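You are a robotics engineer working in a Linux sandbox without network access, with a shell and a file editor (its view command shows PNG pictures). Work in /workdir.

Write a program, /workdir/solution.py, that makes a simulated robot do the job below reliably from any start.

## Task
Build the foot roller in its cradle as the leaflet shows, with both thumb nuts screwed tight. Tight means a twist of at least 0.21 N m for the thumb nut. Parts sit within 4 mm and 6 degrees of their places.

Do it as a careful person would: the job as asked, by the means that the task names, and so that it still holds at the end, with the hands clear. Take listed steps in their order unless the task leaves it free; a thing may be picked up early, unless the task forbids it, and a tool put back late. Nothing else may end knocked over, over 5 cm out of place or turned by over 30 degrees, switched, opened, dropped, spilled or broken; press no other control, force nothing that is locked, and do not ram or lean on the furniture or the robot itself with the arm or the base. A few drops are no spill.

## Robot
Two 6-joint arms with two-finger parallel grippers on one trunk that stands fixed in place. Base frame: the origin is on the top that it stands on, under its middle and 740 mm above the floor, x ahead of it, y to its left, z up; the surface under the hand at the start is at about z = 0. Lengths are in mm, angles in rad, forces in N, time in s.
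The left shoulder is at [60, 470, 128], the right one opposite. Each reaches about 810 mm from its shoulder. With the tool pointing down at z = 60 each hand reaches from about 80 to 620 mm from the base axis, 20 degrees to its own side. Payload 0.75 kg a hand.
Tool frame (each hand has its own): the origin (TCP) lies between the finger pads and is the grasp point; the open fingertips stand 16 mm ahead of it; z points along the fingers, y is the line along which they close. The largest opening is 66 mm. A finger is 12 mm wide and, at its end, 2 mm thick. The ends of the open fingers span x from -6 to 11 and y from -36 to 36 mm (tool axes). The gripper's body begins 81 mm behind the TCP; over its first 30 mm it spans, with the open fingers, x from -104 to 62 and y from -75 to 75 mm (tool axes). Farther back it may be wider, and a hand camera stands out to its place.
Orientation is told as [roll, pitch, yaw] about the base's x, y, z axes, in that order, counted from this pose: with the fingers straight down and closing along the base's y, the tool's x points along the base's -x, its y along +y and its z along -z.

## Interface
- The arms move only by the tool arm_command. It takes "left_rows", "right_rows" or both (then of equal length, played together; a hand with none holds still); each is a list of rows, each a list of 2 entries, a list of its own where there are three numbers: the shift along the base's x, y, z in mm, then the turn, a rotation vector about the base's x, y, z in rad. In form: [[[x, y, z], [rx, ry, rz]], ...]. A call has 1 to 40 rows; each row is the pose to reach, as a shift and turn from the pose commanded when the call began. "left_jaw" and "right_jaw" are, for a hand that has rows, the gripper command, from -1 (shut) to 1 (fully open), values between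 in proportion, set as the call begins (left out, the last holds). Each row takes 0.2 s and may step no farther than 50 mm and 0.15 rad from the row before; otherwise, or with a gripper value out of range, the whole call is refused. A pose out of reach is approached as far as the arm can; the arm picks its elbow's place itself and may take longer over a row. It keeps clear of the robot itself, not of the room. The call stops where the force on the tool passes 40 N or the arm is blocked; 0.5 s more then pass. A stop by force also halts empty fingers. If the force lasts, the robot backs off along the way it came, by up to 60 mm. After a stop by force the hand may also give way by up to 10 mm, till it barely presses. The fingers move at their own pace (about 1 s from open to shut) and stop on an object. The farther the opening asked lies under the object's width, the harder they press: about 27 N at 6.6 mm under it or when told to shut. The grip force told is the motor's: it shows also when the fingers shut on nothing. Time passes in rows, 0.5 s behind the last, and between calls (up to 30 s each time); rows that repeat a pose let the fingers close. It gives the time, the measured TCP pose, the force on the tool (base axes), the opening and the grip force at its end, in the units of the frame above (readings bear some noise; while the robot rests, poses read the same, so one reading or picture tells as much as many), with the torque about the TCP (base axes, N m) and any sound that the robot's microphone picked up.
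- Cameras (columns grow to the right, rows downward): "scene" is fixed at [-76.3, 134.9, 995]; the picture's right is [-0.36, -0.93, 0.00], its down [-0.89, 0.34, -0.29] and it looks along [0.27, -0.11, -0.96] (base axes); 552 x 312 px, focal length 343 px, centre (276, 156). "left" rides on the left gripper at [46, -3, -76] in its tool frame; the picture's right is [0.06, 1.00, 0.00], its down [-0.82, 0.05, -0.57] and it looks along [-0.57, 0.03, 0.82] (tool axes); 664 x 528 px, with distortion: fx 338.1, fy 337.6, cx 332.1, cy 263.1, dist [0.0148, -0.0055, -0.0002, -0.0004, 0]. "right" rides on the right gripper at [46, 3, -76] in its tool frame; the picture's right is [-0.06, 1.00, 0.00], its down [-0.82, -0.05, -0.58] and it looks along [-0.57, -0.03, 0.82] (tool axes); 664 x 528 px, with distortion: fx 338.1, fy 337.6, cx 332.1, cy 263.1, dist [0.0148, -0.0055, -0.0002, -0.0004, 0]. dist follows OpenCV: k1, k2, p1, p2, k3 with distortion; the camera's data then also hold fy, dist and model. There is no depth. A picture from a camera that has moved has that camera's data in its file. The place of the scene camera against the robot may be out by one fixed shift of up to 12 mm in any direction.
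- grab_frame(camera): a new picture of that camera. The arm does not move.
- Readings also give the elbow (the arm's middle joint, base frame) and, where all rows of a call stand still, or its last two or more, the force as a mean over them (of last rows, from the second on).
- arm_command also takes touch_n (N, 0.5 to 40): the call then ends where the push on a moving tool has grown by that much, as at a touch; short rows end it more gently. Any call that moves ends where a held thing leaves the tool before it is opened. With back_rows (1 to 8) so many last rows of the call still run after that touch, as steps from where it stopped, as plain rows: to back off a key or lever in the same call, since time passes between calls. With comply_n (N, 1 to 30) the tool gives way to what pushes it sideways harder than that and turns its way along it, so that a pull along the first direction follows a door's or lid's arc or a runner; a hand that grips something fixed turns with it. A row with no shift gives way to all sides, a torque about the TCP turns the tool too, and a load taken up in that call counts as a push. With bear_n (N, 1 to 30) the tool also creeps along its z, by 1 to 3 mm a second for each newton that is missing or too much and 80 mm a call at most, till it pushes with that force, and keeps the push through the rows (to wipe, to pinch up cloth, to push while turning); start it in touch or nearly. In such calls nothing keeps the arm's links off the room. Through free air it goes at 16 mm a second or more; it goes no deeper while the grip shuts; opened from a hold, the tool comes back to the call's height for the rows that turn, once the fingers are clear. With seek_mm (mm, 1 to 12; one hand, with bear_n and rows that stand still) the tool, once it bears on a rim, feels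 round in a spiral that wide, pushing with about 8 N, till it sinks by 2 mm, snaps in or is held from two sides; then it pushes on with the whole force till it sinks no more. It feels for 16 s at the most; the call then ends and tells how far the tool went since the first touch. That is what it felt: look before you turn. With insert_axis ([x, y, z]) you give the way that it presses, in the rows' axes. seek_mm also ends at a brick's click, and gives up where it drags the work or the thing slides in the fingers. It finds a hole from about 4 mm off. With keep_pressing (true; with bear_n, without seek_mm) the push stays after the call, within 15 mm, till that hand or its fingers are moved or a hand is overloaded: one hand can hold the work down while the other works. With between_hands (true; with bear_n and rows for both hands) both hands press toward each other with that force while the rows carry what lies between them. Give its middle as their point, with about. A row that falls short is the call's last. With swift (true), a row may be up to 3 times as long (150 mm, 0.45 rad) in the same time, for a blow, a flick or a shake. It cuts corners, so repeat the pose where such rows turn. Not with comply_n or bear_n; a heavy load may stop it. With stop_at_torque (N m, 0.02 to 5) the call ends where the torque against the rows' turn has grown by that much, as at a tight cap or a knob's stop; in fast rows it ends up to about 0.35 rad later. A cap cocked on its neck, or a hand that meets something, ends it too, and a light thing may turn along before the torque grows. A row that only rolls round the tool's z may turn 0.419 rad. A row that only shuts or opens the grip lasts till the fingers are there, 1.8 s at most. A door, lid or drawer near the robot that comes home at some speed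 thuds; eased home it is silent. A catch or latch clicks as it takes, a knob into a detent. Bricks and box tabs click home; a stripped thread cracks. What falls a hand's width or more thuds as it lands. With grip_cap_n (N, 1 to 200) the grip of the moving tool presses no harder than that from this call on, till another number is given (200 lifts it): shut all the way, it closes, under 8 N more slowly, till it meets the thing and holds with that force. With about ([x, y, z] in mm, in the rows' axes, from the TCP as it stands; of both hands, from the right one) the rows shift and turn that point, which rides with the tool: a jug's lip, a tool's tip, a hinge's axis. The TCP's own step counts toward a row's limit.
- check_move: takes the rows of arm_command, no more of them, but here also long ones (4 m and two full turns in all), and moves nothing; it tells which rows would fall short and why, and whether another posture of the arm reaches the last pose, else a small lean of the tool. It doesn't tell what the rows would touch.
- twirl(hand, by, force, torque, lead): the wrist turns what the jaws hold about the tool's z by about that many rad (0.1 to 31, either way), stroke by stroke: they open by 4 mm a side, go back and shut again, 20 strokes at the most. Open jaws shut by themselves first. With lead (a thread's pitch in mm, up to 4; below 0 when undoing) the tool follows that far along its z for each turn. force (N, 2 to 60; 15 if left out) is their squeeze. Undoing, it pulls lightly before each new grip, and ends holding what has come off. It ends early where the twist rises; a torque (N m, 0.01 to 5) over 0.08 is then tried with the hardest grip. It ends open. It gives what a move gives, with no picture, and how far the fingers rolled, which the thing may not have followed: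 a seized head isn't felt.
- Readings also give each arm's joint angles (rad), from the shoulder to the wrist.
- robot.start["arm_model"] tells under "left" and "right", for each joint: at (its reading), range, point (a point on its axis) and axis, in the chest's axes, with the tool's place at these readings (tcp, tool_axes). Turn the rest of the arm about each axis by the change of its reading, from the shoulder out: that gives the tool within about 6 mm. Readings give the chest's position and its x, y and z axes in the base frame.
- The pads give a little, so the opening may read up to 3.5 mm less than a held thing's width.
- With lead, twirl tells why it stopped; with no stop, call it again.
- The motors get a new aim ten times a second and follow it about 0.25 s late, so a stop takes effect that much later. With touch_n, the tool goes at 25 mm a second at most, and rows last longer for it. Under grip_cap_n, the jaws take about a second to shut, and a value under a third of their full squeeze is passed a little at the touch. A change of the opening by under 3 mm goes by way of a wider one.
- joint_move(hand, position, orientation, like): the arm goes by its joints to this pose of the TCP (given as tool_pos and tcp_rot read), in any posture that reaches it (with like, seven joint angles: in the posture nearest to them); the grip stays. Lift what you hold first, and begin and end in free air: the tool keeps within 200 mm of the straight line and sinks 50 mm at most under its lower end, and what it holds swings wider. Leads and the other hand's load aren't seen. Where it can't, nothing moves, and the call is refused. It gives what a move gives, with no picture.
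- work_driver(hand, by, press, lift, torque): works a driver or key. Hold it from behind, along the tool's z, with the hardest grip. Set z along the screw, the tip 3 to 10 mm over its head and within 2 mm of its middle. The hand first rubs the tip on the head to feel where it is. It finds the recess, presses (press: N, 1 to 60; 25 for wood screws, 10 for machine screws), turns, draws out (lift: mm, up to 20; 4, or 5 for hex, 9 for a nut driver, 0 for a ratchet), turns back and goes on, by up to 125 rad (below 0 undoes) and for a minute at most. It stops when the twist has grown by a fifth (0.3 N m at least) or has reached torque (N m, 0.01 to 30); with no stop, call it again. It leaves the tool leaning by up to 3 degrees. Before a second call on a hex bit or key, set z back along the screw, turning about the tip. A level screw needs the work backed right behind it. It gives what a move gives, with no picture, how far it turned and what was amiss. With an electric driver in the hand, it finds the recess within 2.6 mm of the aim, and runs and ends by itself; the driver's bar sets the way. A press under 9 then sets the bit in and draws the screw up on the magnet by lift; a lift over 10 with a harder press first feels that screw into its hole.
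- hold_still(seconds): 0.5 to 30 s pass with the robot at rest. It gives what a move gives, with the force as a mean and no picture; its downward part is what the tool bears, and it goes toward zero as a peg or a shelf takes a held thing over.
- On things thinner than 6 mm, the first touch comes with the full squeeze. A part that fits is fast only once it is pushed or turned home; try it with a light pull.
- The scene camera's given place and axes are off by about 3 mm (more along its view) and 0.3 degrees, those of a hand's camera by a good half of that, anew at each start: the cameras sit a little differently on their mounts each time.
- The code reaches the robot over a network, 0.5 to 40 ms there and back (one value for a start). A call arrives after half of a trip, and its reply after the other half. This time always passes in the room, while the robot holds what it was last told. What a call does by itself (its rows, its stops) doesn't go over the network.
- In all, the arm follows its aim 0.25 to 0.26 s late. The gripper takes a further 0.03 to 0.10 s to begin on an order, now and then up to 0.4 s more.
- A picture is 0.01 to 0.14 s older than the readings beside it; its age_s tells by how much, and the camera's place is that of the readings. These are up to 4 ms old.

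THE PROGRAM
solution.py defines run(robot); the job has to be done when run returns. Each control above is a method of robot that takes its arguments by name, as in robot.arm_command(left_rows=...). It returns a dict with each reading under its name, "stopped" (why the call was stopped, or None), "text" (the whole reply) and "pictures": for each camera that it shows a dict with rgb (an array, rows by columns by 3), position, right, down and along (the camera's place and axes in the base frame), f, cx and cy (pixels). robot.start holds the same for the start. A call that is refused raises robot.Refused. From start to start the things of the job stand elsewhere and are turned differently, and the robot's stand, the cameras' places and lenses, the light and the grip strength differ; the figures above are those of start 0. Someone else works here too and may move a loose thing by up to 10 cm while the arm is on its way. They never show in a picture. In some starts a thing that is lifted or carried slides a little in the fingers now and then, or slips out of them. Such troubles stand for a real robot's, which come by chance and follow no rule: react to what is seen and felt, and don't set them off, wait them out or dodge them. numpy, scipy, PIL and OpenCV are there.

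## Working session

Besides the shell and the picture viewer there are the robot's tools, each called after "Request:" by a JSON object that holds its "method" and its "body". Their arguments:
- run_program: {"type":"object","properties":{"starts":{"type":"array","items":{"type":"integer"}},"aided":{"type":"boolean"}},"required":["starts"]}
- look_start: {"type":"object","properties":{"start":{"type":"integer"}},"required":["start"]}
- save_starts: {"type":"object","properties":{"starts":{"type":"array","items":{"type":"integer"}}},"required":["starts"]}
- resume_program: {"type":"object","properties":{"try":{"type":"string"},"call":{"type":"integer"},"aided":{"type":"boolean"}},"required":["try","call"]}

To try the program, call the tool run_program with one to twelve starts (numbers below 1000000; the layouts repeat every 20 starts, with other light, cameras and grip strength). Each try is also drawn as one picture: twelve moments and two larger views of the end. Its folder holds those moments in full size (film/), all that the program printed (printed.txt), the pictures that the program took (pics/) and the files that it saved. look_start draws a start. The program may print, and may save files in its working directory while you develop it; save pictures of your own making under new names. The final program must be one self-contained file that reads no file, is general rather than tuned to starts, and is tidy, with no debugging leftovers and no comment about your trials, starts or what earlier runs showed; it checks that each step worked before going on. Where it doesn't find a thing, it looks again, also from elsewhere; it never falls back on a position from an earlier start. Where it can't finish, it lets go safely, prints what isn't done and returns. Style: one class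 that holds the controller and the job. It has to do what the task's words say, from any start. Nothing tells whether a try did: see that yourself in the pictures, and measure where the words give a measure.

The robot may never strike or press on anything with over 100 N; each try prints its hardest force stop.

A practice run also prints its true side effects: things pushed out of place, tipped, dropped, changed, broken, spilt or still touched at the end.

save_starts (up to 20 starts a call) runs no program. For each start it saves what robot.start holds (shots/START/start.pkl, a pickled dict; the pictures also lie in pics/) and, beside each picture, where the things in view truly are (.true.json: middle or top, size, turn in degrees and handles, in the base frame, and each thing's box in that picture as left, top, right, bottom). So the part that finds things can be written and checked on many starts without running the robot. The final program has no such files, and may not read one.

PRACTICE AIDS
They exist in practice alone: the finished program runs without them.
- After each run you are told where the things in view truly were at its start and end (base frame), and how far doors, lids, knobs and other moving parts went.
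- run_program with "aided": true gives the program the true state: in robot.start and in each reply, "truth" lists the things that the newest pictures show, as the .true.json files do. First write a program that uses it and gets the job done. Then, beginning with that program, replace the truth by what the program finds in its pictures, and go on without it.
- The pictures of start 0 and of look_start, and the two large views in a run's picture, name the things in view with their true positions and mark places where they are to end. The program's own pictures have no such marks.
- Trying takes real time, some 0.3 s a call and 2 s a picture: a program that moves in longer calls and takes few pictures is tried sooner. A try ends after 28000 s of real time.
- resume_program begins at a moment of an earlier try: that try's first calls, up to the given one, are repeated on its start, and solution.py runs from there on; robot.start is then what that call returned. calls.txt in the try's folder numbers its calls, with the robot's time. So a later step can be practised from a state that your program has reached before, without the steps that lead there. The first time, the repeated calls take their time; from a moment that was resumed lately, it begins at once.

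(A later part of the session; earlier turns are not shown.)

Request:
{"method": "run_program", "body": {"starts": [21,22,24,25,26,29,33,34,35,36,37,39], "aided": true}}

```text
start 21: the program ran to its end; ended at 684 s after 310 calls; force stops 0; side effects: none; picture: runs/013_start21/film.png
truly, at the start (base frame, mm): upper cheek middle [125.0, -188.0, 7.0], turned -47.0 degrees; axle middle [386.0, 313.0, 69.0], turned -97.0 degrees; axle middle [380.0, 268.0, 69.0], turned -97.0 degrees; axle middle [374.0, 224.0, 69.0], turned -97.0 degrees; ribbed roller middle [147.0, 68.0, 25.0], turned -152.0 degrees; ribbed roller middle [163.0, 336.0, 25.0], turned 127.0 degrees; ribbed roller middle [228.0, 212.0, 25.0], turned 42.0 degrees; ribbed roller middle [352.0, 386.0, 25.0], turned 67.0 degrees; fluted bead middle [337.0, -362.0, 16.0], turned -61.0 degrees; fluted bead middle [530.0, -227.0, 16.0], turned 86.0 degrees; fluted bead middle [267.0, -382.0, 16.0], turned 121.0 degrees; thumb nut middle [411.0, -82.0, 11.0], turned -140.0 degrees; thumb nut middle [395.0, -150.0, 11.0], turned -105.0 degrees; roller frame middle [280.0, 30.0, 81.0], turned -90.0 degrees; axle holder middle [380.0, 268.0, 18.0], turned -97.0 degrees; roller leaflet middle [556.0, 28.0, 133.0], turned -90.0 degrees
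truly, at the end (base frame, mm): upper cheek middle [125.0, -188.0, 7.0], turned -47.0 degrees; axle middle [279.0, 75.0, 76.0], turned -160.0 degrees; axle middle [279.0, 30.0, 76.0], turned -101.0 degrees; axle middle [280.0, -16.0, 76.0], turned -99.0 degrees; ribbed roller middle [280.0, -15.0, 51.0], turned -154.0 degrees; ribbed roller middle [279.0, 75.0, 51.0], turned 96.0 degrees; ribbed roller middle [279.0, 74.0, 100.0], turned -25.0 degrees; ribbed roller middle [280.0, -17.0, 100.0], turned 12.0 degrees; fluted bead middle [279.0, 29.0, 42.0], turned 10.0 degrees; fluted bead middle [530.0, -227.0, 16.0], turned 86.0 degrees; fluted bead middle [279.0, 30.0, 75.0], turned 177.0 degrees; thumb nut middle [411.0, -82.0, 11.0], turned -140.0 degrees; thumb nut middle [395.0, -150.0, 11.0], turned -105.0 degrees; axle holder middle [372.0, 272.0, 18.0], turned -98.0 degrees; roller frame middle [280.0, 30.0, 81.0], turned -90.0 degrees
Not done (no bead is found within reach). Still to be fitted: bead, cheek, nut, nut.

start 22: the program ran to its end; ended at 894 s after 585 calls; force stops 0; side effects: none; picture: runs/013_start22/film.png
truly, at the start (base frame, mm): upper cheek middle [445.0, -356.0, 7.0], turned 74.0 degrees; axle middle [449.0, 269.0, 69.0], turned -88.0 degrees; axle middle [451.0, 224.0, 69.0], turned -88.0 degrees; axle middle [453.0, 179.0, 69.0], turned -88.0 degrees; ribbed roller middle [458.0, 372.0, 25.0], turned 63.0 degrees; ribbed roller middle [184.0, 202.0, 25.0], turned 115.0 degrees; ribbed roller middle [603.0, 248.0, 25.0], turned -69.0 degrees; ribbed roller middle [320.0, 218.0, 25.0], turned 156.0 degrees; fluted bead middle [154.0, -208.0, 16.0], turned -160.0 degrees; fluted bead middle [204.0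, -44.0, 16.0], turned -160.0 degrees; fluted bead middle [459.0, -111.0, 16.0], turned -150.0 degrees; thumb nut middle [310.0, -334.0, 11.0], turned -123.0 degrees; thumb nut middle [436.0, -8.0, 11.0], turned 126.0 degrees; roller frame middle [330.0, -20.0, 81.0], turned -90.0 degrees; axle holder middle [451.0, 224.0, 18.0], turned -88.0 degrees; roller leaflet middle [615.0, -61.0, 133.0], turned -92.0 degrees
truly, at the end (base frame, mm): upper cheek middle [330.0, -20.0, 133.0], turned 90.0 degrees; axle middle [330.0, -20.0, 76.0], turned -105.0 degrees; axle middle [331.0, 26.0, 76.0], turned -134.0 degrees; ribbed roller middle [331.0, 25.0, 100.0], turned -15.0 degrees; ribbed roller middle [330.0, -67.0, 51.0], turned -124.0 degrees; ribbed roller middle [331.0, 25.0, 51.0], turned 106.0 degrees; fluted bead middle [330.0, -19.0, 42.0], turned -108.0 degrees; thumb nut middle [330.0, -103.0, 150.0], turned -91.0 degrees; thumb nut middle [330.0, 63.0, 150.0], turned 163.0 degrees; axle holder middle [445.0, 228.0, 18.0], turned -87.0 degrees; roller frame middle [330.0, -20.0, 81.0], turned -90.0 degrees
The foot roller is built and both thumb nuts are tight.

start 24: the program ran to its end; ended at 918 s after 610 calls; force stops 0; side effects: none; picture: runs/013_start24/film.png
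truly, at the start (base frame, mm): upper cheek middle [381.0, -119.0, 7.0], turned -78.0 degrees; axle middle [386.0, 376.0, 69.0], turned -122.0 degrees; axle middle [362.0, 338.0, 69.0], turned -122.0 degrees; axle middle [338.0, 300.0, 69.0], turned -122.0 degrees; ribbed roller middle [235.0, 419.0, 25.0], turned -30.0 degrees; ribbed roller middle [90.0, 265.0, 25.0], turned 173.0 degrees; ribbed roller middle [191.0, 186.0, 25.0], turned -171.0 degrees; ribbed roller middle [513.0, 395.0, 25.0], turned -74.0 degrees; fluted bead middle [201.0, 6.0, 16.0], turned -19.0 degrees; fluted bead middle [288.0, -208.0, 16.0], turned -118.0 degrees; fluted bead middle [254.0, -139.0, 16.0], turned 162.0 degrees; thumb nut middle [121.0, 130.0, 11.0], turned 9.0 degrees; thumb nut middle [286.0, -360.0, 11.0], turned -106.0 degrees; roller frame middle [280.0, 30.0, 81.0], turned -90.0 degrees; roller leaflet middle [541.0, -50.0, 133.0], turned -90.0 degrees; axle holder middle [362.0, 338.0, 18.0], turned -122.0 degrees
truly, at the end (base frame, mm): upper cheek middle [280.0, 29.0, 133.0], turned -90.0 degrees; axle middle [280.0, 30.0, 76.0], turned 102.0 degrees; axle middle [279.0, 76.0, 76.0], turned -168.0 degrees; ribbed roller middle [279.0, 77.0, 100.0], turned -104.0 degrees; ribbed roller middle [280.0, -15.0, 100.0], turned 165.0 degrees; ribbed roller middle [281.0, -15.0, 51.0], turned 166.0 degrees; ribbed roller middle [279.0, 77.0, 51.0], turned -155.0 degrees; fluted bead middle [280.0, 31.0, 42.0], turned 46.0 degrees; fluted bead middle [280.0, 31.0, 75.0], turned -70.0 degrees; fluted bead middle [280.0, 31.0, 108.0], turned 140.0 degrees; thumb nut middle [280.0, 113.0, 150.0], turned -17.0 degrees; thumb nut middle [280.0, -53.0, 150.0], turned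 -67.0 degrees; axle holder middle [354.0, 342.0, 18.0], turned -121.0 degrees; roller frame middle [280.0, 30.0, 81.0], turned -90.0 degrees
The foot roller is built and both thumb nuts are tight.

start 25: the program ran to its end; ended at 838 s after 544 calls; force stops 0; side effects: none; picture: runs/013_start25/film.png
truly, at the start (base frame, mm): upper cheek middle [416.0, -297.0, 7.0], turned -167.0 degrees; axle middle [410.0, 311.0, 69.0], turned -96.0 degrees; axle middle [405.0, 266.0, 69.0], turned -96.0 degrees; axle middle [401.0, 221.0, 69.0], turned -96.0 degrees; ribbed roller middle [370.0, 109.0, 25.0], turned -180.0 degrees; ribbed roller middle [157.0, 220.0, 25.0], turned 115.0 degrees; ribbed roller middle [328.0, 218.0, 25.0], turned -72.0 degrees; ribbed roller middle [290.0, 397.0, 25.0], turned -150.0 degrees; fluted bead middle [359.0, -137.0, 16.0], turned -62.0 degrees; fluted bead middle [407.0, 22.0, 16.0], turned -23.0 degrees; fluted bead middle [21.0, -179.0, 16.0], turned -34.0 degrees; thumb nut middle [172.0, -278.0, 11.0], turned -46.0 degrees; thumb nut middle [221.0, -216.0, 11.0], turned 0.0 degrees; roller frame middle [280.0, 30.0, 81.0], turned -90.0 degrees; axle holder middle [406.0, 266.0, 18.0], turned -96.0 degrees; roller leaflet middle [565.0, 59.0, 133.0], turned -87.0 degrees
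truly, at the end (base frame, mm): upper cheek middle [280.0, 31.0, 133.0], turned -90.0 degrees; axle middle [280.0, 77.0, 76.0], turned -162.0 degrees; axle middle [280.0, 31.0, 76.0], turned -102.0 degrees; ribbed roller middle [279.0, 77.0, 100.0], turned 124.0 degrees; ribbed roller middle [279.0, -15.0, 51.0], turned 101.0 degrees; ribbed roller middle [279.0, -15.0, 100.0], turned -135.0 degrees; ribbed roller middle [280.0, 77.0, 51.0], turned 141.0 degrees; fluted bead middle [279.0, 31.0, 108.0], turned -14.0 degrees; fluted bead middle [280.0, 31.0, 42.0], turned -55.0 degrees; fluted bead middle [279.0, 31.0, 75.0], turned -43.0 degrees; thumb nut middle [280.0, 113.0, 150.0], turned -54.0 degrees; thumb nut middle [280.0, -53.0, 150.0], turned 21.0 degrees; axle holder middle [399.0, 268.0, 18.0], turned -96.0 degrees; roller frame middle [280.0, 30.0, 81.0], turned -90.0 degrees
The foot roller is built and both thumb nuts are tight.

start 26: the program ran to its end; ended at 988 s after 691 calls; force stops 0; side effects: none; picture: runs/013_start26/film.png
truly, at the start (base frame, mm): upper cheek middle [437.0, -431.0, 7.0], turned 31.0 degrees; axle middle [404.0, 297.0, 69.0], turned -80.0 degrees; axle middle [413.0, 252.0, 69.0], turned -80.0 degrees; axle middle [421.0, 208.0, 69.0], turned -80.0 degrees; ribbed roller middle [174.0, 101.0, 25.0], turned 146.0 degrees; ribbed roller middle [409.0, 127.0, 25.0], turned -162.0 degrees; ribbed roller middle [526.0, 343.0, 25.0], turned -106.0 degrees; ribbed roller middle [249.0, 281.0, 25.0], turned 26.0 degrees; fluted bead middle [443.0, -7.0, 16.0], turned -25.0 degrees; fluted bead middle [207.0, -401.0, 16.0], turned 133.0 degrees; fluted bead middle [433.0, -224.0, 16.0],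 turned 35.0 degrees; thumb nut middle [58.0, -110.0, 11.0], turned -136.0 degrees; thumb nut middle [314.0, -283.0, 11.0], turned -10.0 degrees; large dark block middle [347.0, 804.0, 10.0], turned -100.0 degrees; roller frame middle [330.0, -20.0, 81.0], turned -90.0 degrees; roller leaflet middle [603.0, -117.0, 133.0], turned -96.0 degrees
truly, at the end (base frame, mm): upper cheek middle [330.0, -20.0, 133.0], turned 90.0 degrees; axle middle [330.0, -20.0, 76.0], turned -124.0 degrees; axle middle [330.0, 26.0, 76.0], turned -114.0 degrees; ribbed roller middle [329.0, -65.0, 51.0], turned 159.0 degrees; ribbed roller middle [331.0, 26.0, 100.0], turned 150.0 degrees; ribbed roller middle [331.0, 26.0, 51.0], turned -19.0 degrees; fluted bead middle [330.0, -19.0, 75.0], turned -162.0 degrees; fluted bead middle [330.0, -19.0, 42.0], turned 88.0 degrees; thumb nut middle [330.0, 63.0, 150.0], turned 83.0 degrees; thumb nut middle [330.0, -103.0, 150.0], turned 30.0 degrees; axle holder middle [406.0, 256.0, 18.0], turned -78.0 degrees; roller leaflet middle [603.0, -117.0, 133.0], turned -96.0 degrees; roller frame middle [330.0, -20.0, 81.0], turned -90.0 degrees
The foot roller is built and both thumb nuts are tight.

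start 29: the program ran to its end; ended at 843 s after 553 calls; force stops 0; side effects: none; picture: runs/013_start29/film.png
truly, at the start (base frame, mm): upper cheek middle [393.0, -276.0, 7.0], turned -89.0 degrees; axle middle [378.0, 307.0, 69.0], turned -100.0 degrees; axle middle [370.0, 262.0, 69.0], turned -100.0 degrees; axle middle [362.0, 218.0, 69.0], turned -100.0 degrees; ribbed roller middle [142.0, 109.0, 25.0], turned 179.0 degrees; ribbed roller middle [257.0, 213.0, 25.0], turned -30.0 degrees; ribbed roller middle [391.0, 121.0, 25.0], turned 141.0 degrees; ribbed roller middle [195.0, 309.0, 25.0], turned -121.0 degrees; fluted bead middle [136.0, 25.0, 16.0], turned 81.0 degrees; fluted bead middle [213.0, -246.0, 16.0], turned -83.0 degrees; fluted bead middle [389.0, -61.0, 16.0], turned -113.0 degrees; thumb nut middle [14.0, -231.0, 11.0], turned -39.0 degrees; thumb nut middle [200.0, -188.0, 11.0], turned -68.0 degrees; roller frame middle [280.0, 30.0, 81.0], turned -90.0 degrees; axle holder middle [370.0, 262.0, 18.0], turned -100.0 degrees; roller leaflet middle [569.0, 30.0, 133.0], turned -90.0 degrees
truly, at the end (base frame, mm): upper cheek middle [280.0, 31.0, 133.0], turned -90.0 degrees; axle middle [280.0, 76.0, 76.0], turned -169.0 degrees; axle middle [280.0, 30.0, 76.0], turned -100.0 degrees; ribbed roller middle [280.0, -16.0, 51.0], turned 165.0 degrees; ribbed roller middle [281.0, 76.0, 100.0], turned -75.0 degrees; ribbed roller middle [280.0, 76.0, 51.0], turned 98.0 degrees; fluted bead middle [279.0, 30.0, 42.0], turned 73.0 degrees; fluted bead middle [279.0, 30.0, 75.0], turned -46.0 degrees; thumb nut middle [280.0, -53.0, 150.0], turned -69.0 degrees; thumb nut middle [280.0, 113.0, 150.0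], turned -120.0 degrees; axle holder middle [362.0, 266.0, 18.0], turned -102.0 degrees; roller frame middle [280.0, 30.0, 81.0], turned -90.0 degrees
The foot roller is built and both thumb nuts are tight.

start 33: the program ran to its end; ended at 2165 s after 1314 calls; force stops 0; side effects: none; picture: runs/013_start33/film.png
truly, at the start (base frame, mm): upper cheek middle [554.0, -265.0, 7.0], turned 175.0 degrees; axle middle [380.0, 360.0, 69.0], turned -91.0 degrees; axle middle [378.0, 315.0, 69.0], turned -91.0 degrees; axle middle [377.0, 270.0, 69.0], turned -91.0 degrees; ribbed roller middle [353.0, 83.0, 25.0], turned 78.0 degrees; ribbed roller middle [395.0, 146.0, 25.0], turned -95.0 degrees; ribbed roller middle [90.0, 196.0, 25.0], turned 32.0 degrees; ribbed roller middle [258.0, 256.0, 25.0], turned -100.0 degrees; fluted bead middle [196.0, -321.0, 16.0], turned 82.0 degrees; fluted bead middle [354.0, -177.0, 16.0], turned 164.0 degrees; fluted bead middle [387.0, -317.0, 16.0], turned 48.0 degrees; thumb nut middle [154.0, -106.0, 11.0], turned 11.0 degrees; thumb nut middle [202.0, -23.0, 11.0], turned 173.0 degrees; roller frame middle [280.0, 30.0, 81.0], turned -90.0 degrees; roller leaflet middle [573.0, 59.0, 133.0], turned -90.0 degrees; axle holder middle [378.0, 315.0, 18.0], turned -91.0 degrees
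truly, at the end (base frame, mm): upper cheek middle [281.0, 30.0, 133.0], turned -90.0 degrees; axle middle [280.0, 76.0, 76.0], turned -166.0 degrees; ribbed roller middle [281.0, 76.0, 100.0], turned -15.0 degrees; ribbed roller middle [281.0, -16.0, 51.0], turned -140.0 degrees; ribbed roller middle [281.0, 76.0, 51.0], turned -143.0 degrees; fluted bead middle [280.0, 30.0, 42.0], turned -148.0 degrees; fluted bead middle [280.0, 30.0, 75.0], turned 117.0 degrees; thumb nut middle [280.0, -53.0, 150.0], turned 2.0 degrees; thumb nut middle [284.0, 125.0, 155.0], turned -75.0 degrees; axle holder middle [372.0, 316.0, 18.0], turned -92.0 degrees; roller frame middle [280.0, 30.0, 81.0], turned -90.0 degrees
Not done (no nut is found within reach). Still to be fitted: nut.

start 34: the program ran to its end; ended at 798 s after 499 calls; force stops 0; side effects: none; picture: runs/013_start34/film.png
truly, at the start (base frame, mm): upper cheek middle [368.0, -283.0, 7.0], turned -77.0 degrees; axle middle [369.0, 241.0, 69.0], turned -85.0 degrees; axle middle [373.0, 197.0, 69.0], turned -85.0 degrees; axle middle [377.0, 152.0, 69.0], turned -85.0 degrees; ribbed roller middle [297.0, 257.0, 25.0], turned 80.0 degrees; ribbed roller middle [226.0, 261.0, 25.0], turned -155.0 degrees; ribbed roller middle [190.0, 109.0, 25.0], turned 160.0 degrees; fluted bead middle [108.0, -239.0, 16.0], turned -144.0 degrees; fluted bead middle [187.0, -127.0, 16.0], turned -152.0 degrees; fluted bead middle [560.0, -201.0, 16.0], turned 109.0 degrees; thumb nut middle [278.0, -177.0, 11.0], turned 0.0 degrees; thumb nut middle [368.0, -62.0, 11.0], turned -176.0 degrees; roller frame middle [280.0, 30.0, 81.0], turned -90.0 degrees; axle holder middle [373.0, 197.0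, 18.0], turned -85.0 degrees; roller leaflet middle [567.0, 103.0, 133.0], turned -87.0 degrees
truly, at the end (base frame, mm): upper cheek middle [280.0, 30.0, 133.0], turned -90.0 degrees; axle middle [280.0, 76.0, 76.0], turned -139.0 degrees; axle middle [280.0, 30.0, 76.0], turned -101.0 degrees; ribbed roller middle [280.0, 76.0, 100.0], turned 12.0 degrees; ribbed roller middle [280.0, 76.0, 51.0], turned -90.0 degrees; ribbed roller middle [280.0, -16.0, 51.0], turned 169.0 degrees; ribbed roller middle [280.0, -17.0, 100.0], turned 127.0 degrees; fluted bead middle [280.0, 30.0, 75.0], turned 138.0 degrees; fluted bead middle [280.0, 30.0, 42.0], turned -132.0 degrees; thumb nut middle [280.0, -53.0, 150.0], turned 27.0 degrees; thumb nut middle [280.0, 113.0, 150.0], turned -127.0 degrees; axle holder middle [367.0, 204.0, 18.0], turned -85.0 degrees; roller leaflet middle [567.0, 103.0, 133.0], turned -87.0 degrees; roller frame middle [280.0, 30.0, 81.0], turned -90.0 degrees
The foot roller is built and both thumb nuts are tight.

start 35: the program ran to its end; ended at 1053 s after 557 calls; force stops 0; side effects: none; picture: runs/013_start35/film.png
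truly, at the start (base frame, mm): upper cheek middle [507.0, -453.0, 7.0], turned 175.0 degrees; axle middle [461.0, 213.0, 69.0], turned -104.0 degrees; axle middle [451.0, 169.0, 69.0], turned -104.0 degrees; axle middle [440.0, 125.0, 69.0], turned -104.0 degrees; ribbed roller middle [320.0, 185.0, 25.0], turned 152.0 degrees; ribbed roller middle [389.0, 311.0, 25.0], turned -80.0 degrees; ribbed roller middle [466.0, 347.0, 25.0], turned -18.0 degrees; ribbed roller middle [268.0, 316.0, 25.0], turned -63.0 degrees; fluted bead middle [121.0, -166.0, 16.0], turned -75.0 degrees; fluted bead middle [228.0, -243.0, 16.0], turned 10.0 degrees; fluted bead middle [338.0, -412.0, 16.0], turned -179.0 degrees; thumb nut middle [394.0, 5.0, 11.0], turned -51.0 degrees; thumb nut middle [161.0, -11.0, 11.0], turned -162.0 degrees; axle holder middle [451.0, 169.0, 18.0], turned -104.0 degrees; roller frame middle [330.0, -20.0, 81.0], turned -90.0 degrees; roller leaflet middle [533.0, -143.0, 133.0], turned -91.0 degrees
truly, at the end (base frame, mm): upper cheek middle [507.0, -453.0, 7.0], turned 175.0 degrees; axle middle [330.0, -20.0, 76.0], turned -123.0 degrees; axle middle [330.0, 26.0, 76.0], turned -122.0 degrees; ribbed roller middle [330.0, -67.0, 51.0], turned 116.0 degrees; ribbed roller middle [330.0, -68.0, 100.0], turned -136.0 degrees; ribbed roller middle [540.0, 489.0, 19.0], turned -26.0 degrees; ribbed roller middle [330.0, 27.0, 51.0], turned -119.0 degrees; fluted bead middle [121.0, -166.0, 16.0], turned -75.0 degrees; fluted bead middle [228.0, -243.0, 16.0], turned 10.0 degrees; fluted bead middle [338.0, -412.0, 16.0], turned -179.0 degrees; thumb nut middle [202.0, 89.0, 11.0], turned 63.0 degrees; thumb nut middle [161.0, -11.0, 11.0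], turned -162.0 degrees; axle holder middle [446.0, 171.0, 18.0], turned -103.0 degrees; roller leaflet middle [533.0, -143.0, 133.0], turned -91.0 degrees; roller frame middle [330.0, -20.0, 81.0], turned -90.0 degrees
Not done (no roller is found within reach). Still to be fitted: roller, bead, bead, bead, cheek, nut, nut.

start 36: the program ran to its end; ended at 887 s after 610 calls; force stops 0; side effects: none; picture: runs/013_start36/film.png
truly, at the start (base frame, mm): upper cheek middle [395.0, -230.0, 7.0], turned 32.0 degrees; axle middle [395.0, 322.0, 69.0], turned -91.0 degrees; axle middle [394.0, 277.0, 69.0], turned -91.0 degrees; axle middle [393.0, 232.0, 69.0], turned -91.0 degrees; ribbed roller middle [308.0, 187.0, 25.0], turned -153.0 degrees; ribbed roller middle [251.0, 313.0, 25.0], turned 100.0 degrees; ribbed roller middle [440.0, 77.0, 25.0], turned -143.0 degrees; ribbed roller middle [529.0, 340.0, 25.0], turned -83.0 degrees; fluted bead middle [231.0, -260.0, 16.0], turned 5.0 degrees; fluted bead middle [251.0, -19.0, 16.0], turned -161.0 degrees; fluted bead middle [236.0, -390.0, 16.0], turned 178.0 degrees; thumb nut middle [446.0, -17.0, 11.0], turned 92.0 degrees; thumb nut middle [96.0, -125.0, 11.0], turned 68.0 degrees; roller frame middle [330.0, -20.0, 81.0], turned -90.0 degrees; axle holder middle [394.0, 277.0, 18.0], turned -91.0 degrees; roller leaflet middle [614.0, -55.0, 133.0], turned -87.0 degrees
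truly, at the end (base frame, mm): upper cheek middle [330.0, -19.0, 133.0], turned 90.0 degrees; axle middle [330.0, -19.0, 76.0], turned -78.0 degrees; axle middle [330.0, 26.0, 76.0], turned -146.0 degrees; ribbed roller middle [330.0, -66.0, 51.0], turned 175.0 degrees; ribbed roller middle [331.0, 26.0, 100.0], turned 43.0 degrees; ribbed roller middle [330.0, 25.0, 51.0], turned 168.0 degrees; ribbed roller middle [331.0, -66.0, 100.0], turned -154.0 degrees; fluted bead middle [330.0, -20.0, 75.0], turned 38.0 degrees; fluted bead middle [329.0, -19.0, 42.0], turned -111.0 degrees; thumb nut middle [330.0, 63.0, 150.0], turned 129.0 degrees; thumb nut middle [330.0, -103.0, 150.0], turned 56.0 degrees; axle holder middle [387.0, 278.0, 18.0], turned -91.0 degrees; roller frame middle [330.0, -20.0, 81.0], turned -90.0 degrees
The foot roller is built and both thumb nuts are tight.

start 37: the program ran to its end; ended at 828 s after 523 calls; force stops 0; side effects: none; picture: runs/013_start37/film.png
truly, at the start (base frame, mm): upper cheek middle [277.0, -409.0, 7.0], turned 53.0 degrees; axle middle [289.0, 264.0, 69.0], turned -93.0 degrees; axle middle [287.0, 219.0, 69.0], turned -93.0 degrees; axle middle [285.0, 174.0, 69.0], turned -93.0 degrees; ribbed roller middle [86.0, 292.0, 25.0], turned 118.0 degrees; ribbed roller middle [4.0, 227.0, 25.0], turned -98.0 degrees; ribbed roller middle [244.0, -160.0, 25.0], turned -82.0 degrees; ribbed roller middle [313.0, -76.0, 25.0], turned 15.0 degrees; fluted bead middle [84.0, 86.0, 16.0], turned 45.0 degrees; fluted bead middle [301.0, -243.0, 16.0], turned -10.0 degrees; fluted bead middle [135.0, -308.0, 16.0], turned -103.0 degrees; thumb nut middle [-54.0, -247.0, 11.0], turned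 157.0 degrees; thumb nut middle [90.0, -168.0, 11.0], turned 131.0 degrees; axle holder middle [287.0, 219.0, 18.0], turned -93.0 degrees
truly, at the end (base frame, mm): upper cheek middle [180.0, 30.0, 133.0], turned 89.0 degrees; axle middle [181.0, 76.0, 76.0], turned -147.0 degrees; axle middle [179.0, 30.0, 76.0], turned -101.0 degrees; axle middle [179.0, -15.0, 76.0], turned -101.0 degrees; ribbed roller middle [181.0, 76.0, 100.0], turned 106.0 degrees; ribbed roller middle [181.0, 76.0, 51.0], turned -87.0 degrees; ribbed roller middle [179.0, -15.0, 100.0], turned -48.0 degrees; ribbed roller middle [179.0, -16.0, 51.0], turned 45.0 degrees; fluted bead middle [179.0, 30.0, 75.0], turned -16.0 degrees; fluted bead middle [179.0, 30.0, 42.0], turned 34.0 degrees; fluted bead middle [179.0, 30.0, 108.0], turned 164.0 degrees; thumb nut middle [180.0, -53.0, 150.0], turned 115.0 degrees; thumb nut middle [180.0, 113.0, 150.0], turned -23.0 degrees; axle holder middle [282.0, 225.0, 18.0], turned -93.0 degrees
The foot roller is built and both thumb nuts are tight.

start 39: the program ran to its end; ended at 1086 s after 702 calls; force stops 1, the hardest at 50 N; side effects: fr base tipped; picture: runs/013_start39/film.png
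truly, at the start (base frame, mm): upper cheek middle [396.0, -175.0, 7.0], turned -84.0 degrees; axle middle [424.0, 301.0, 69.0], turned -89.0 degrees; axle middle [424.0, 256.0, 69.0], turned -89.0 degrees; axle middle [425.0, 211.0, 69.0], turned -89.0 degrees; ribbed roller middle [153.0, 14.0, 25.0], turned 163.0 degrees; ribbed roller middle [265.0, 355.0, 25.0], turned 34.0 degrees; ribbed roller middle [221.0, 236.0, 25.0], turned 179.0 degrees; ribbed roller middle [417.0, 117.0, 25.0], turned 89.0 degrees; fluted bead middle [184.0, 118.0, 16.0], turned -162.0 degrees; fluted bead middle [220.0, -176.0, 16.0], turned 95.0 degrees; fluted bead middle [153.0, -215.0, 16.0], turned -57.0 degrees; thumb nut middle [276.0, -227.0, 11.0], turned 38.0 degrees; thumb nut middle [493.0, -331.0, 11.0], turned 28.0 degrees; roller frame middle [280.0, 30.0, 81.0], turned -90.0 degrees; axle holder middle [424.0, 256.0, 18.0], turned -89.0 degrees; roller leaflet middle [569.0, -5.0, 133.0], turned -91.0 degrees
truly, at the end (base frame, mm): upper cheek middle [146.0, 29.0, 24.0], turned -89.0 degrees; ribbed roller middle [229.0, -16.0, 37.0], turned 62.0 degrees; ribbed roller middle [227.0, 76.0, 36.0], turned -120.0 degrees; ribbed roller middle [180.0, -16.0, 28.0], turned 79.0 degrees; ribbed roller middle [179.0, 75.0, 28.0], turned 82.0 degrees; fluted bead middle [236.0, 29.0, 38.0], turned -88.0 degrees; fluted bead middle [171.0, 29.0, 27.0], turned -103.0 degrees; fluted bead middle [204.0, 29.0, 31.0], turned -104.0 degrees; thumb nut middle [125.0, -54.0, 21.0], turned -85.0 degrees; thumb nut middle [297.0, -27.0, 28.0], turned -66.0 degrees; axle holder middle [417.0, 259.0, 18.0], turned -90.0 degrees; roller frame middle [200.0, 29.0, 31.0], turned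 -90.0 degrees
Not done (the nut is not where it was). Still to be fitted: nut, nut.
```

```bash
cd /workdir/runs; for d in 013_*; do echo "== $d"; grep -E 'SETBACK|NOTE|BOXED' $d/log.txt | cut -c1-110 | head -5; done; grep -h tighten 013_*/log.txt | cut -c1-170 | head -24
```

```text
== 013_start21
[44 78] BOXED bead [ 526.61 -225.75]
[115 201] SETBACK the roller is not in the fingers
[285 435] SETBACK no bead is found within reach
[289 471] SETBACK no bead is found within reach
[293 507] SETBACK no bead is found within reach
== 013_start22
[73 133] SETBACK the axle is not where it was
== 013_start24
[371 495] SETBACK the cheek does not go in
[384 507] SETBACK the cheek is not where it was
== 013_start25
== 013_start26
== 013_start29
[94 154] SETBACK the axle is not where it was
[104 170] SETBACK the axle is not where it was
== 013_start33
[461 653] SETBACK stopped in row 5 (right hand): the held thing left the tool; the commanded pose is now the m
[537 812] SETBACK the nut is not in the fingers
[720 1058] SETBACK the nut does not go in
[843 1261] NOTE heard: thud
[928 1382] SETBACK the nut is not in the fingers
== 013_start34
== 013_start35
[44 78] BOXED nut [391.6    4.19]
[206 310] NOTE heard: thud
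[206 310] SETBACK stopped in row 11 (left hand): the held thing left the tool; the commanded pose is now the m
[272 443] SETBACK no roller is found within reach
[329 565] SETBACK no roller is found within reach
== 013_start36
== 013_start37
== 013_start39
[46 97] SETBACK the axle is not where it was
[305 429] NOTE heard: thud
[305 429] SETBACK stopped in row 10 (right hand): the held thing left the tool; the commanded pose is now the 
[440 594] SETBACK the nut is not on its stud
[475 640] NOTE heard: thud
[412 634] tighten 0.09 [0.1  0.11 0.13 0.16 0.14 0.15 0.15 0.14 0.09 0.11 0.08] 32.50 ([330.0, -103.0, 150.0], -83.0, 0, [140.0, 161.0])
[438 657] tighten 0.09 [0.07 0.12 0.11 0.13 0.07 0.15 0.14 0.09 0.05 0.07] 33.20 ([330.0, -103.0, 150.0], -80.0, 0, [140.0, 161.0])
[475 688] tighten 0.09 [0.03 0.05 0.1  0.08 0.12 0.06 0.04 0.03 0.07 0.1  0.09 0.11 0.12 0.12 0.15 0.21 0.18 0.25 0.22 0.26 0.26 0.31] 33.00 ([330.0, -103.0, 151.0], -91.
[578 882] tighten 0.11 [0.13 0.15 0.14 0.15 0.12 0.18 0.2  0.23 0.28 0.21 0.23 0.27 0.31 0.34] 32.20 ([331.0, 63.0, 151.0], 163.0, 0, [140.0, 161.0])
[502 710] tighten 0.09 [0.11 0.03 0.09 0.11 0.16 0.14 0.16 0.18 0.17 0.23 0.28 0.21 0.24 0.31 0.31 0.35] 32.60 ([279.0, -53.0, 151.0], -67.0, 1, [140.0, 161.0])
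[583 887] tighten 0.09 [0.16 0.18 0.1  0.12 0.07] 32.70 ([280.0, 113.0, 150.0], -7.0, 0, [140.0, 161.0])
[603 906] tighten 0.09 [0.22 0.26 0.26 0.29 0.25 0.26 0.23 0.25 0.19 0.11] 33.10 ([280.0, 113.0, 150.0], -17.0, 0, [140.0, 161.0])
[421 615] tighten 0.11 [0.11 0.11 0.16 0.12 0.17 0.19 0.24 0.22 0.21 0.26 0.34 0.28] 31.40 ([280.0, -53.0, 150.0], 21.0, 0, [140.0, 161.0])
[537 826] tighten 0.08 [ 0.02 -0.01 -0.02  0.09  0.11  0.1   0.11  0.1   0.14  0.12  0.2   0.14  0.15  0.18  0.27  0.2   0.29  0.28  0.33] 31.10 ([281.0, 113.0, 151.0], -
[530 707] tighten 0.10 [ 0.11  0.09  0.16  0.1  -0.05  0.    0.05  0.08  0.14  0.16  0.14  0.19  0.2   0.25  0.23  0.23  0.28  0.32  0.28] 33.80 ([330.0, -103.0, 150.0], 
[625 850] tighten 0.10 [ 0.03  0.01  0.03  0.04  0.04 -0.    0.01  0.04 -0.02  0.01  0.04  0.01  0.01 -0.    0.01 -0.01 -0.    0.04  0.01 -0.04  0.01  0.01] 32.60 ([332.0
[684 976] tighten 0.10 [0.11 0.14 0.14 0.2  0.18 0.2  0.18 0.23 0.24 0.28 0.25 0.31 0.35] 33.40 ([333.0, 63.0, 151.0], 83.0, 1, [140.0, 162.0])
[418 610] tighten 0.07 [0.12 0.1  0.16 0.16 0.18 0.17 0.19 0.17 0.17 0.25 0.24 0.25 0.31 0.29 0.36] 28.00 ([280.0, -52.0, 151.0], -68.0, 0, [141.0, 162.0])
[530 816] tighten 0.10 [0.18 0.16 0.15 0.21 0.2  0.21 0.22 0.18 0.14 0.14] 27.80 ([281.0, 113.0, 151.0], -113.0, 0, [140.0, 161.0])
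[546 832] tighten 0.10 [0.2  0.27 0.26 0.28 0.33 0.33] 28.50 ([281.0, 113.0, 151.0], -119.0, 0, [140.0, 161.0])
[428 620] tighten 0.09 [0.17 0.14 0.12 0.14 0.11 0.01] 27.30 ([280.0, -53.0, 150.0], 13.0, 0, [140.0, 161.0])
[454 644] tighten 0.09 [0.18 0.15 0.19 0.19 0.14 0.13 0.13 0.11] 27.50 ([280.0, -53.0, 150.0], 10.0, 0, [140.0, 161.0])
[859 1275] tighten 0.09 [0.2  0.18 0.23 0.26 0.19 0.18 0.18 0.17] 27.20 ([280.0, -53.0, 150.0], 5.0, 0, [140.0, 161.0])
[879 1294] tighten 0.09 [0.22 0.27 0.25 0.31 0.32] 27.10 ([280.0, -53.0, 151.0], 2.0, 0, [140.0, 161.0])
[392 592] tighten 0.10 [0.13 0.13 0.13 0.14 0.18 0.2  0.2  0.25 0.23 0.29 0.31 0.32] 32.70 ([280.0, -53.0, 150.0], 27.0, 0, [140.0, 161.0])
[492 786] tighten 0.09 [0.16 0.19 0.24 0.21 0.24 0.25 0.28 0.29 0.29 0.34] 32.90 ([282.0, 113.0, 151.0], -126.0, 1, [140.0, 162.0])
[459 649] tighten 0.09 [0.18 0.17 0.23 0.19 0.24 0.26 0.17 0.21 0.23 0.18 0.08] 30.80 ([330.0, -103.0, 150.0], 60.0, 0, [140.0, 161.0])
[474 664] tighten 0.09 [0.24 0.31 0.28 0.35] 31.20 ([330.0, -103.0, 150.0], 56.0, 0, [140.0, 161.0])
[603 875] tighten 0.09 [ 0.06 -0.01  0.01  0.06  0.12  0.13  0.14  0.23  0.16  0.21  0.2   0.26  0.24  0.24  0.3   0.29  0.29] 31.60 ([331.0, 63.0, 151.0], 129.0, 0, [140
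```

```bash
cd /workdir/dev; cat build.sh; wc -l src/*.py; cat src/a_base.py
```

```text
#!/bin/bash
cd /workdir/dev && cat src/*.py > core.py
  227 src/a_base.py
  358 src/b_vision.py
  119 src/c_room.py
  259 src/d_ctrl.py
  233 src/e_find.py
  246 src/f_handle.py
  269 src/g_job.py
 1711 total
"""Builds the foot roller in its cradle: axles, rollers, beads, upper cheek, thumb nuts.

The frame in the cradle serves as a calibration target: fitting its outline in the hand
pictures tells how far each arm's joints and camera lie from their readings.  Every part is
found in pictures, looked at again before it is gripped, measured in the fingers, steered over
its place, felt into it, and checked in a picture afterwards.  Lengths are in mm, angles in rad;
poses are 4 x 4 matrices in the base frame.
"""
from types import SimpleNamespace

import cv2
import numpy as np
from numpy.linalg import inv, norm
from scipy.optimize import least_squares
from scipy.spatial.transform import Rotation

from devlog import LOG, TRUTH, SHOW, CHECKPOINT #DEV
# ---- The robot

HANDS = ("left", "right")
OTHER = {"left": "right", "right": "left"}
SIDE = {"left": 1, "right": -1}
UP = np.array([0.0, 0.0, 1.0])
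FINGERS_DOWN = np.diag([-1.0, 1.0, -1.0])
UPPER_ARM, ELBOW_KINK, FOREARM, HAND_LENGTH = 305.85, 0.19595, 300.0, 199.8
WRIST_SPAN = (150.0, 594.0)     # usable distance from shoulder to wrist
FULL_OPENING = 66.0
FINGERTIP = 16.0
TRAIL = np.array([3.5, 11.0, 6.0, 1.0, 1.5, 4.0]) / 1000    # a joint stops this far behind its aim
ROLL_RANGE = 2.9

# ---- The kit

CRADLE_HALF, CRADLE_TOP = (134.4, 39.4), 11.3
CHEEK_HALF, CHEEK_THICK = (100.0, 24.0), 14.0
DECK = 26.0                     # top of the lower cheek
PITCH, HOLE_RADIUS = 46.0, 4.27
POST_AT, POST_RADIUS, POST_TOP = 83.4, 7.9, 125.5
STUD_RADIUS, STUD_TOP, STUD_HOLE_RADIUS = 2.8, 148.2, 3.5
AXLE_LENGTH, TENON = 125.0, 13.0
AXLE_TOP = DECK + AXLE_LENGTH - TENON
HOLDER_HALF, HOLDER_TOP, HOLDER_PITCH, HOLDER_FLOOR = (75.0, 30.0), 36.0, 45.0, 6.0
BORE_RADIUS = 6.75
LEAFLET_WIDTH, LEAFLET_HEIGHT, LEAFLET_LEAN = 420.0, 265.0, 134.0
SIDE_WALL, BACK_WALL = 595.0, 425.0     # from the cradle, which is screwed to the bench
TIGHT, TIGHTEN_TO = 0.21, 0.31           # a thumb nut's twist in N m: the least, and the aim

# Colours as (log red/green, log green/blue, log green), counted from the table's.
COLOUR = {
    "cradle": (0.31, 0.25, 0.0), "cheek": (0.68, 0.22, -0.6), "post": (0.75, 0.40, -1.1),
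    "stud": (0.36, 1.1, -0.3), "axle": (0.37, 0.34, -0.4), "holder": (0.40, 0.29, -0.3),
    "roller": (0.47, 0.45, -0.1), "bead": (0.64, 0.05, -1.0), "nut": (0.45, 0.42, -0.1),
    "paper": (0.15, 0.05, 0.55),
}
COLOUR_WEIGHT = np.array([1.0, 0.6, 0.2], np.float32)

# Turned parts as convex profiles of (radius, height), from the foot up.
PROFILE = {
    "roller": [[(16, 0), (18.4, 2.6), (18.4, 46.6), (16, 49.2)]],
    "bead": [[(13.5, 0), (17.6, 4), (17.6, 28.8), (13.5, 32.8)]],
    "nut": [[(10, 0), (10, 7)], [(13, 7), (15, 9), (15, 18.5), (14.2, 20.3), (12.5, 21)]],
    "axle": [[(2.3, 0), (4, 3.5), (4, TENON)],
             [(5.4, TENON), (6, TENON + 0.6), (6, AXLE_LENGTH - TENON - 0.6),
              (5.4, AXLE_LENGTH - TENON)],
             [(4, AXLE_LENGTH - TENON), (4, AXLE_LENGTH - 3.5), (2.3, AXLE_LENGTH)]],
    "post": [[(POST_RADIUS, DECK), (POST_RADIUS, POST_TOP)]],
    "stud": [[(STUD_RADIUS, POST_TOP), (STUD_RADIUS, STUD_TOP - 1), (2.0, STUD_TOP)]],
}
HEIGHT = {kind: pieces[-1][-1][1] for kind, pieces in PROFILE.items()} | {"cheek": CHEEK_THICK}
FOOT = {kind: pieces[0][0][1] for kind, pieces in PROFILE.items()}
RADIUS = {"roller": 18.5, "bead": 18.5, "nut": 15.0, "axle": 6.0, "cheek": CHEEK_HALF[1]}
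KINDS = ("axle", "roller", "bead", "cheek", "nut")

# The leaflet's steps: each part and the place of its foot, in the frame's axes.
STEPS = ([("axle", (k * PITCH, 0, DECK - TENON)) for k in (-1, 0, 1)]
         + [("roller", (k * PITCH, 0, DECK + level * HEIGHT["roller"]))
            for level in (0, 1) for k in (-1, 1)]
         + [("bead", (0, 0, DECK + level * HEIGHT["bead"])) for level in (0, 1, 2)]
         + [("cheek", (0, 0, POST_TOP))]
         + [("nut", (k * POST_AT, 0, POST_TOP + CHEEK_THICK)) for k in (-1, 1)])

# How each part is gripped: a point between the pads (tool frame) and its height on the part.
GRIP = {"axle": ((2.3, 0, 8), 90.0), "roller": ((2.3, 0, 8), 38.0), "bead": ((2.3, 0, 8), 21.0),
        "cheek": ((2.3, 0, 12), 7.0), "nut": ((1.0, 0, 8), 14.5)}

# Where a part's foot must find its way onto a peg or into a hole: (height, miss that it forgives).
GATES = {"axle": [(DECK, 1.6)], "roller": [(AXLE_TOP, 3.5), (AXLE_TOP - TENON, 1.3)],
         "bead": [(AXLE_TOP, 3.5), (AXLE_TOP - TENON, 1.3)],
         "cheek": [(STUD_TOP, 1.1), (AXLE_TOP - 2, 1.6)], "nut": [(STUD_TOP, 1.1)]}

# From how far beyond and above its first gate the held part's place is looked at.
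LOOKOUT = {"axle": (0, 16), "roller": (28, 22), "bead": (28, 22), "cheek": (0, 16), "nut": (28, 14)}
LEANS = (0.0, 0.08, 0.16, -0.1, 0.24, 0.32, -0.2, 0.4, -0.3)

# Where the left hand looks from (x, y, z, yaw, lean); the right one mirrors it.
SURVEY = [(250, 260, 280, -0.5, -0.15), (300, 330, 280, 0.1, 0.0), (200, 300, 290, -1.5, -0.2),
          (170, 290, 290, 0.0, -0.15)]
WIDER_SURVEY = [(390, 420, 270, -0.4, 0.0), (110, 260, 290, -2.2, -0.1),
                (270, 300, 290, 1.3, -0.1), (300, 420, 280, -1.4, 0.0), (210, 130, 270, 0.0, -0.1),
                (300, 170, 270, -2.6, 0.0)]
PARKED = (310, 410, 250, -0.5, 0.0)

# How a hand looks at a point: (turn from the arm's own direction, height, lean).
FRAME_VIEWS = [(0.0, 230, 0.0), (1.1, 215, 0.0), (2.0, 200, 0.0), (0.9, 195, 0.25),
               (0.2, 195, 0.4), (-0.6, 200, 0.1)]
CHECK_VIEWS = [(1.1, 210, 0.25), (1.1, 215, 0.0), (0.2, 210, 0.4), (1.8, 215, 0.1)]
SEARCH_VIEWS = [(0.0, 230, 0.0), (1.5, 220, 0.05), (-1.3, 220, 0.05)]


# ---- Poses

def unit(v):
    return v / (norm(v, axis=-1, keepdims=True) + 1e-12)


def rot(vector):
    return cv2.Rodrigues(np.asarray(vector, float))[0]


def pose(position=(0, 0, 0), axes=np.eye(3)):
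    T = np.eye(4)
    T[:3, :3], T[:3, 3] = axes, position
    return T


def flat_pose(x, y, yaw=0.0, z=0.0):
    return pose((x, y, z), rot((0, 0, yaw)))


def apply(T, points):
    return np.asarray(points, float) @ T[:3, :3].T + T[:3, 3]


def shifted(T, shift):
    return pose(T[:3, 3] + shift, T[:3, :3])


def nudged(T, step, pivot=None):
    """T shifted by step[:3] and turned by step[3:] about the pivot (its own origin if None)."""
    pivot = T[:3, 3] if pivot is None else pivot
    turn = rot(step[3:])
    return pose(pivot + step[:3] + turn @ (T[:3, 3] - pivot), turn @ T[:3, :3])


def gap(A, B):
    """The step that nudges A onto B."""
    return np.r_[B[:3, 3] - A[:3, 3], Rotation.from_matrix(B[:3, :3] @ A[:3, :3].T).as_rotvec()]


def paced(corners, step):
    """Poses along the lines between corner poses, at most step apart and closer at both ends."""
    ways = [gap(a, b) for a, b in zip(corners, corners[1:])]
    ends = np.cumsum([0] + [max(norm(way[:3]) / step, norm(way[3:]) / 0.135, 1e-6) for way in ways])
    count = int(ends[-1] + 1.6)
    speeds = np.minimum(1, 0.4 + 0.4 * np.minimum(np.arange(count), np.arange(count)[::-1]))
    speeds = np.insert(speeds, count // 2, 1.0) if speeds.sum() < ends[-1] else speeds
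    stops = np.interp(np.cumsum(speeds) * ends[-1] / speeds.sum(), ends, np.arange(len(ends)))
    legs = np.minimum(stops.astype(int), len(ways) - 1)
    return [nudged(corners[leg], (stop - leg) * ways[leg]) for leg, stop in zip(legs, stops)]


def wrap(angle, period=2 * np.pi):
    return (angle + period / 2) % period - period / 2


def heading(v):
    return np.arctan2(v[1], v[0])


def tilt(T):
    return np.arccos(np.clip(T[2, 2], -1, 1))


def lies(T):
    """Whether a part with this pose lies on its side."""
    return abs(T[2, 2]) < 0.5


def tool_axes(yaw, lean=0.0):
    """Fingers down, the camera looking along yaw, the fingertips swung that way by lean."""
    return rot((0, 0, yaw)) @ rot((0, -lean, 0)) @ FINGERS_DOWN


# ---- Arm kinematics (joints: waist, shoulder, elbow, forearm roll, wrist bend, hand roll)

def link_poses(shoulder, q):
    T, links = pose(shoulder), []
    for turn, length in (((0, 0, q[0]), 0), ((0, q[1] + ELBOW_KINK, 0), 0),
                         ((0, q[2] - ELBOW_KINK, 0), UPPER_ARM), ((0, 0, q[3]), FOREARM),
                         ((0, q[4], 0), 0), ((0, 0, q[5]), HAND_LENGTH)):
        T = T @ pose((0, 0, length), rot(turn))
        links.append(T)
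    return links


def forward(shoulder, q):
    return link_poses(shoulder, q)[-1]


def jacobian(shoulder, q, point):
    """How a point that rides with the tool moves with each joint."""
    return np.array([np.cross(T[:3, axis], point - T[:3, 3])
                     for T, axis in zip(link_poses(shoulder, q), (2, 1, 1, 2, 1, 2))]).T


def stretch(shoulder, T):
    return norm(T[:3, 3] - HAND_LENGTH * T[:3, 2] - shoulder)


def inverse(shoulder, T):
    """Joint angles for a tool pose, with the elbow up and the wrist bent down."""
    wrist = T[:3, 3] - HAND_LENGTH * T[:3, 2] - shoulder
    cosine = (wrist @ wrist - UPPER_ARM ** 2 - FOREARM ** 2) / (2 * UPPER_ARM * FOREARM)
    bend = np.arccos(np.clip(cosine, -1, 1))
    upper = (np.arctan2(norm(wrist[:2]), wrist[2])
             - np.arctan2(FOREARM * np.sin(bend), UPPER_ARM + FOREARM * np.cos(bend)))
    R = (rot((0, 0, heading(wrist))) @ rot((0, upper + bend, 0))).T @ T[:3, :3]
    return np.array([heading(wrist), upper - ELBOW_KINK, bend + ELBOW_KINK, heading(R[:, 2]),
                     tilt(R), np.arctan2(R[2, 1], -R[2, 0])])


def sag(q):
    """How far the arm's own weight pulls the joints past their aim."""
    fore = np.sin(q[1] + q[2])
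    return np.array([0, 0.016 * np.sin(q[1] + ELBOW_KINK) + 0.010 * fore, 0.008 * fore, 0, 0, 0])
```

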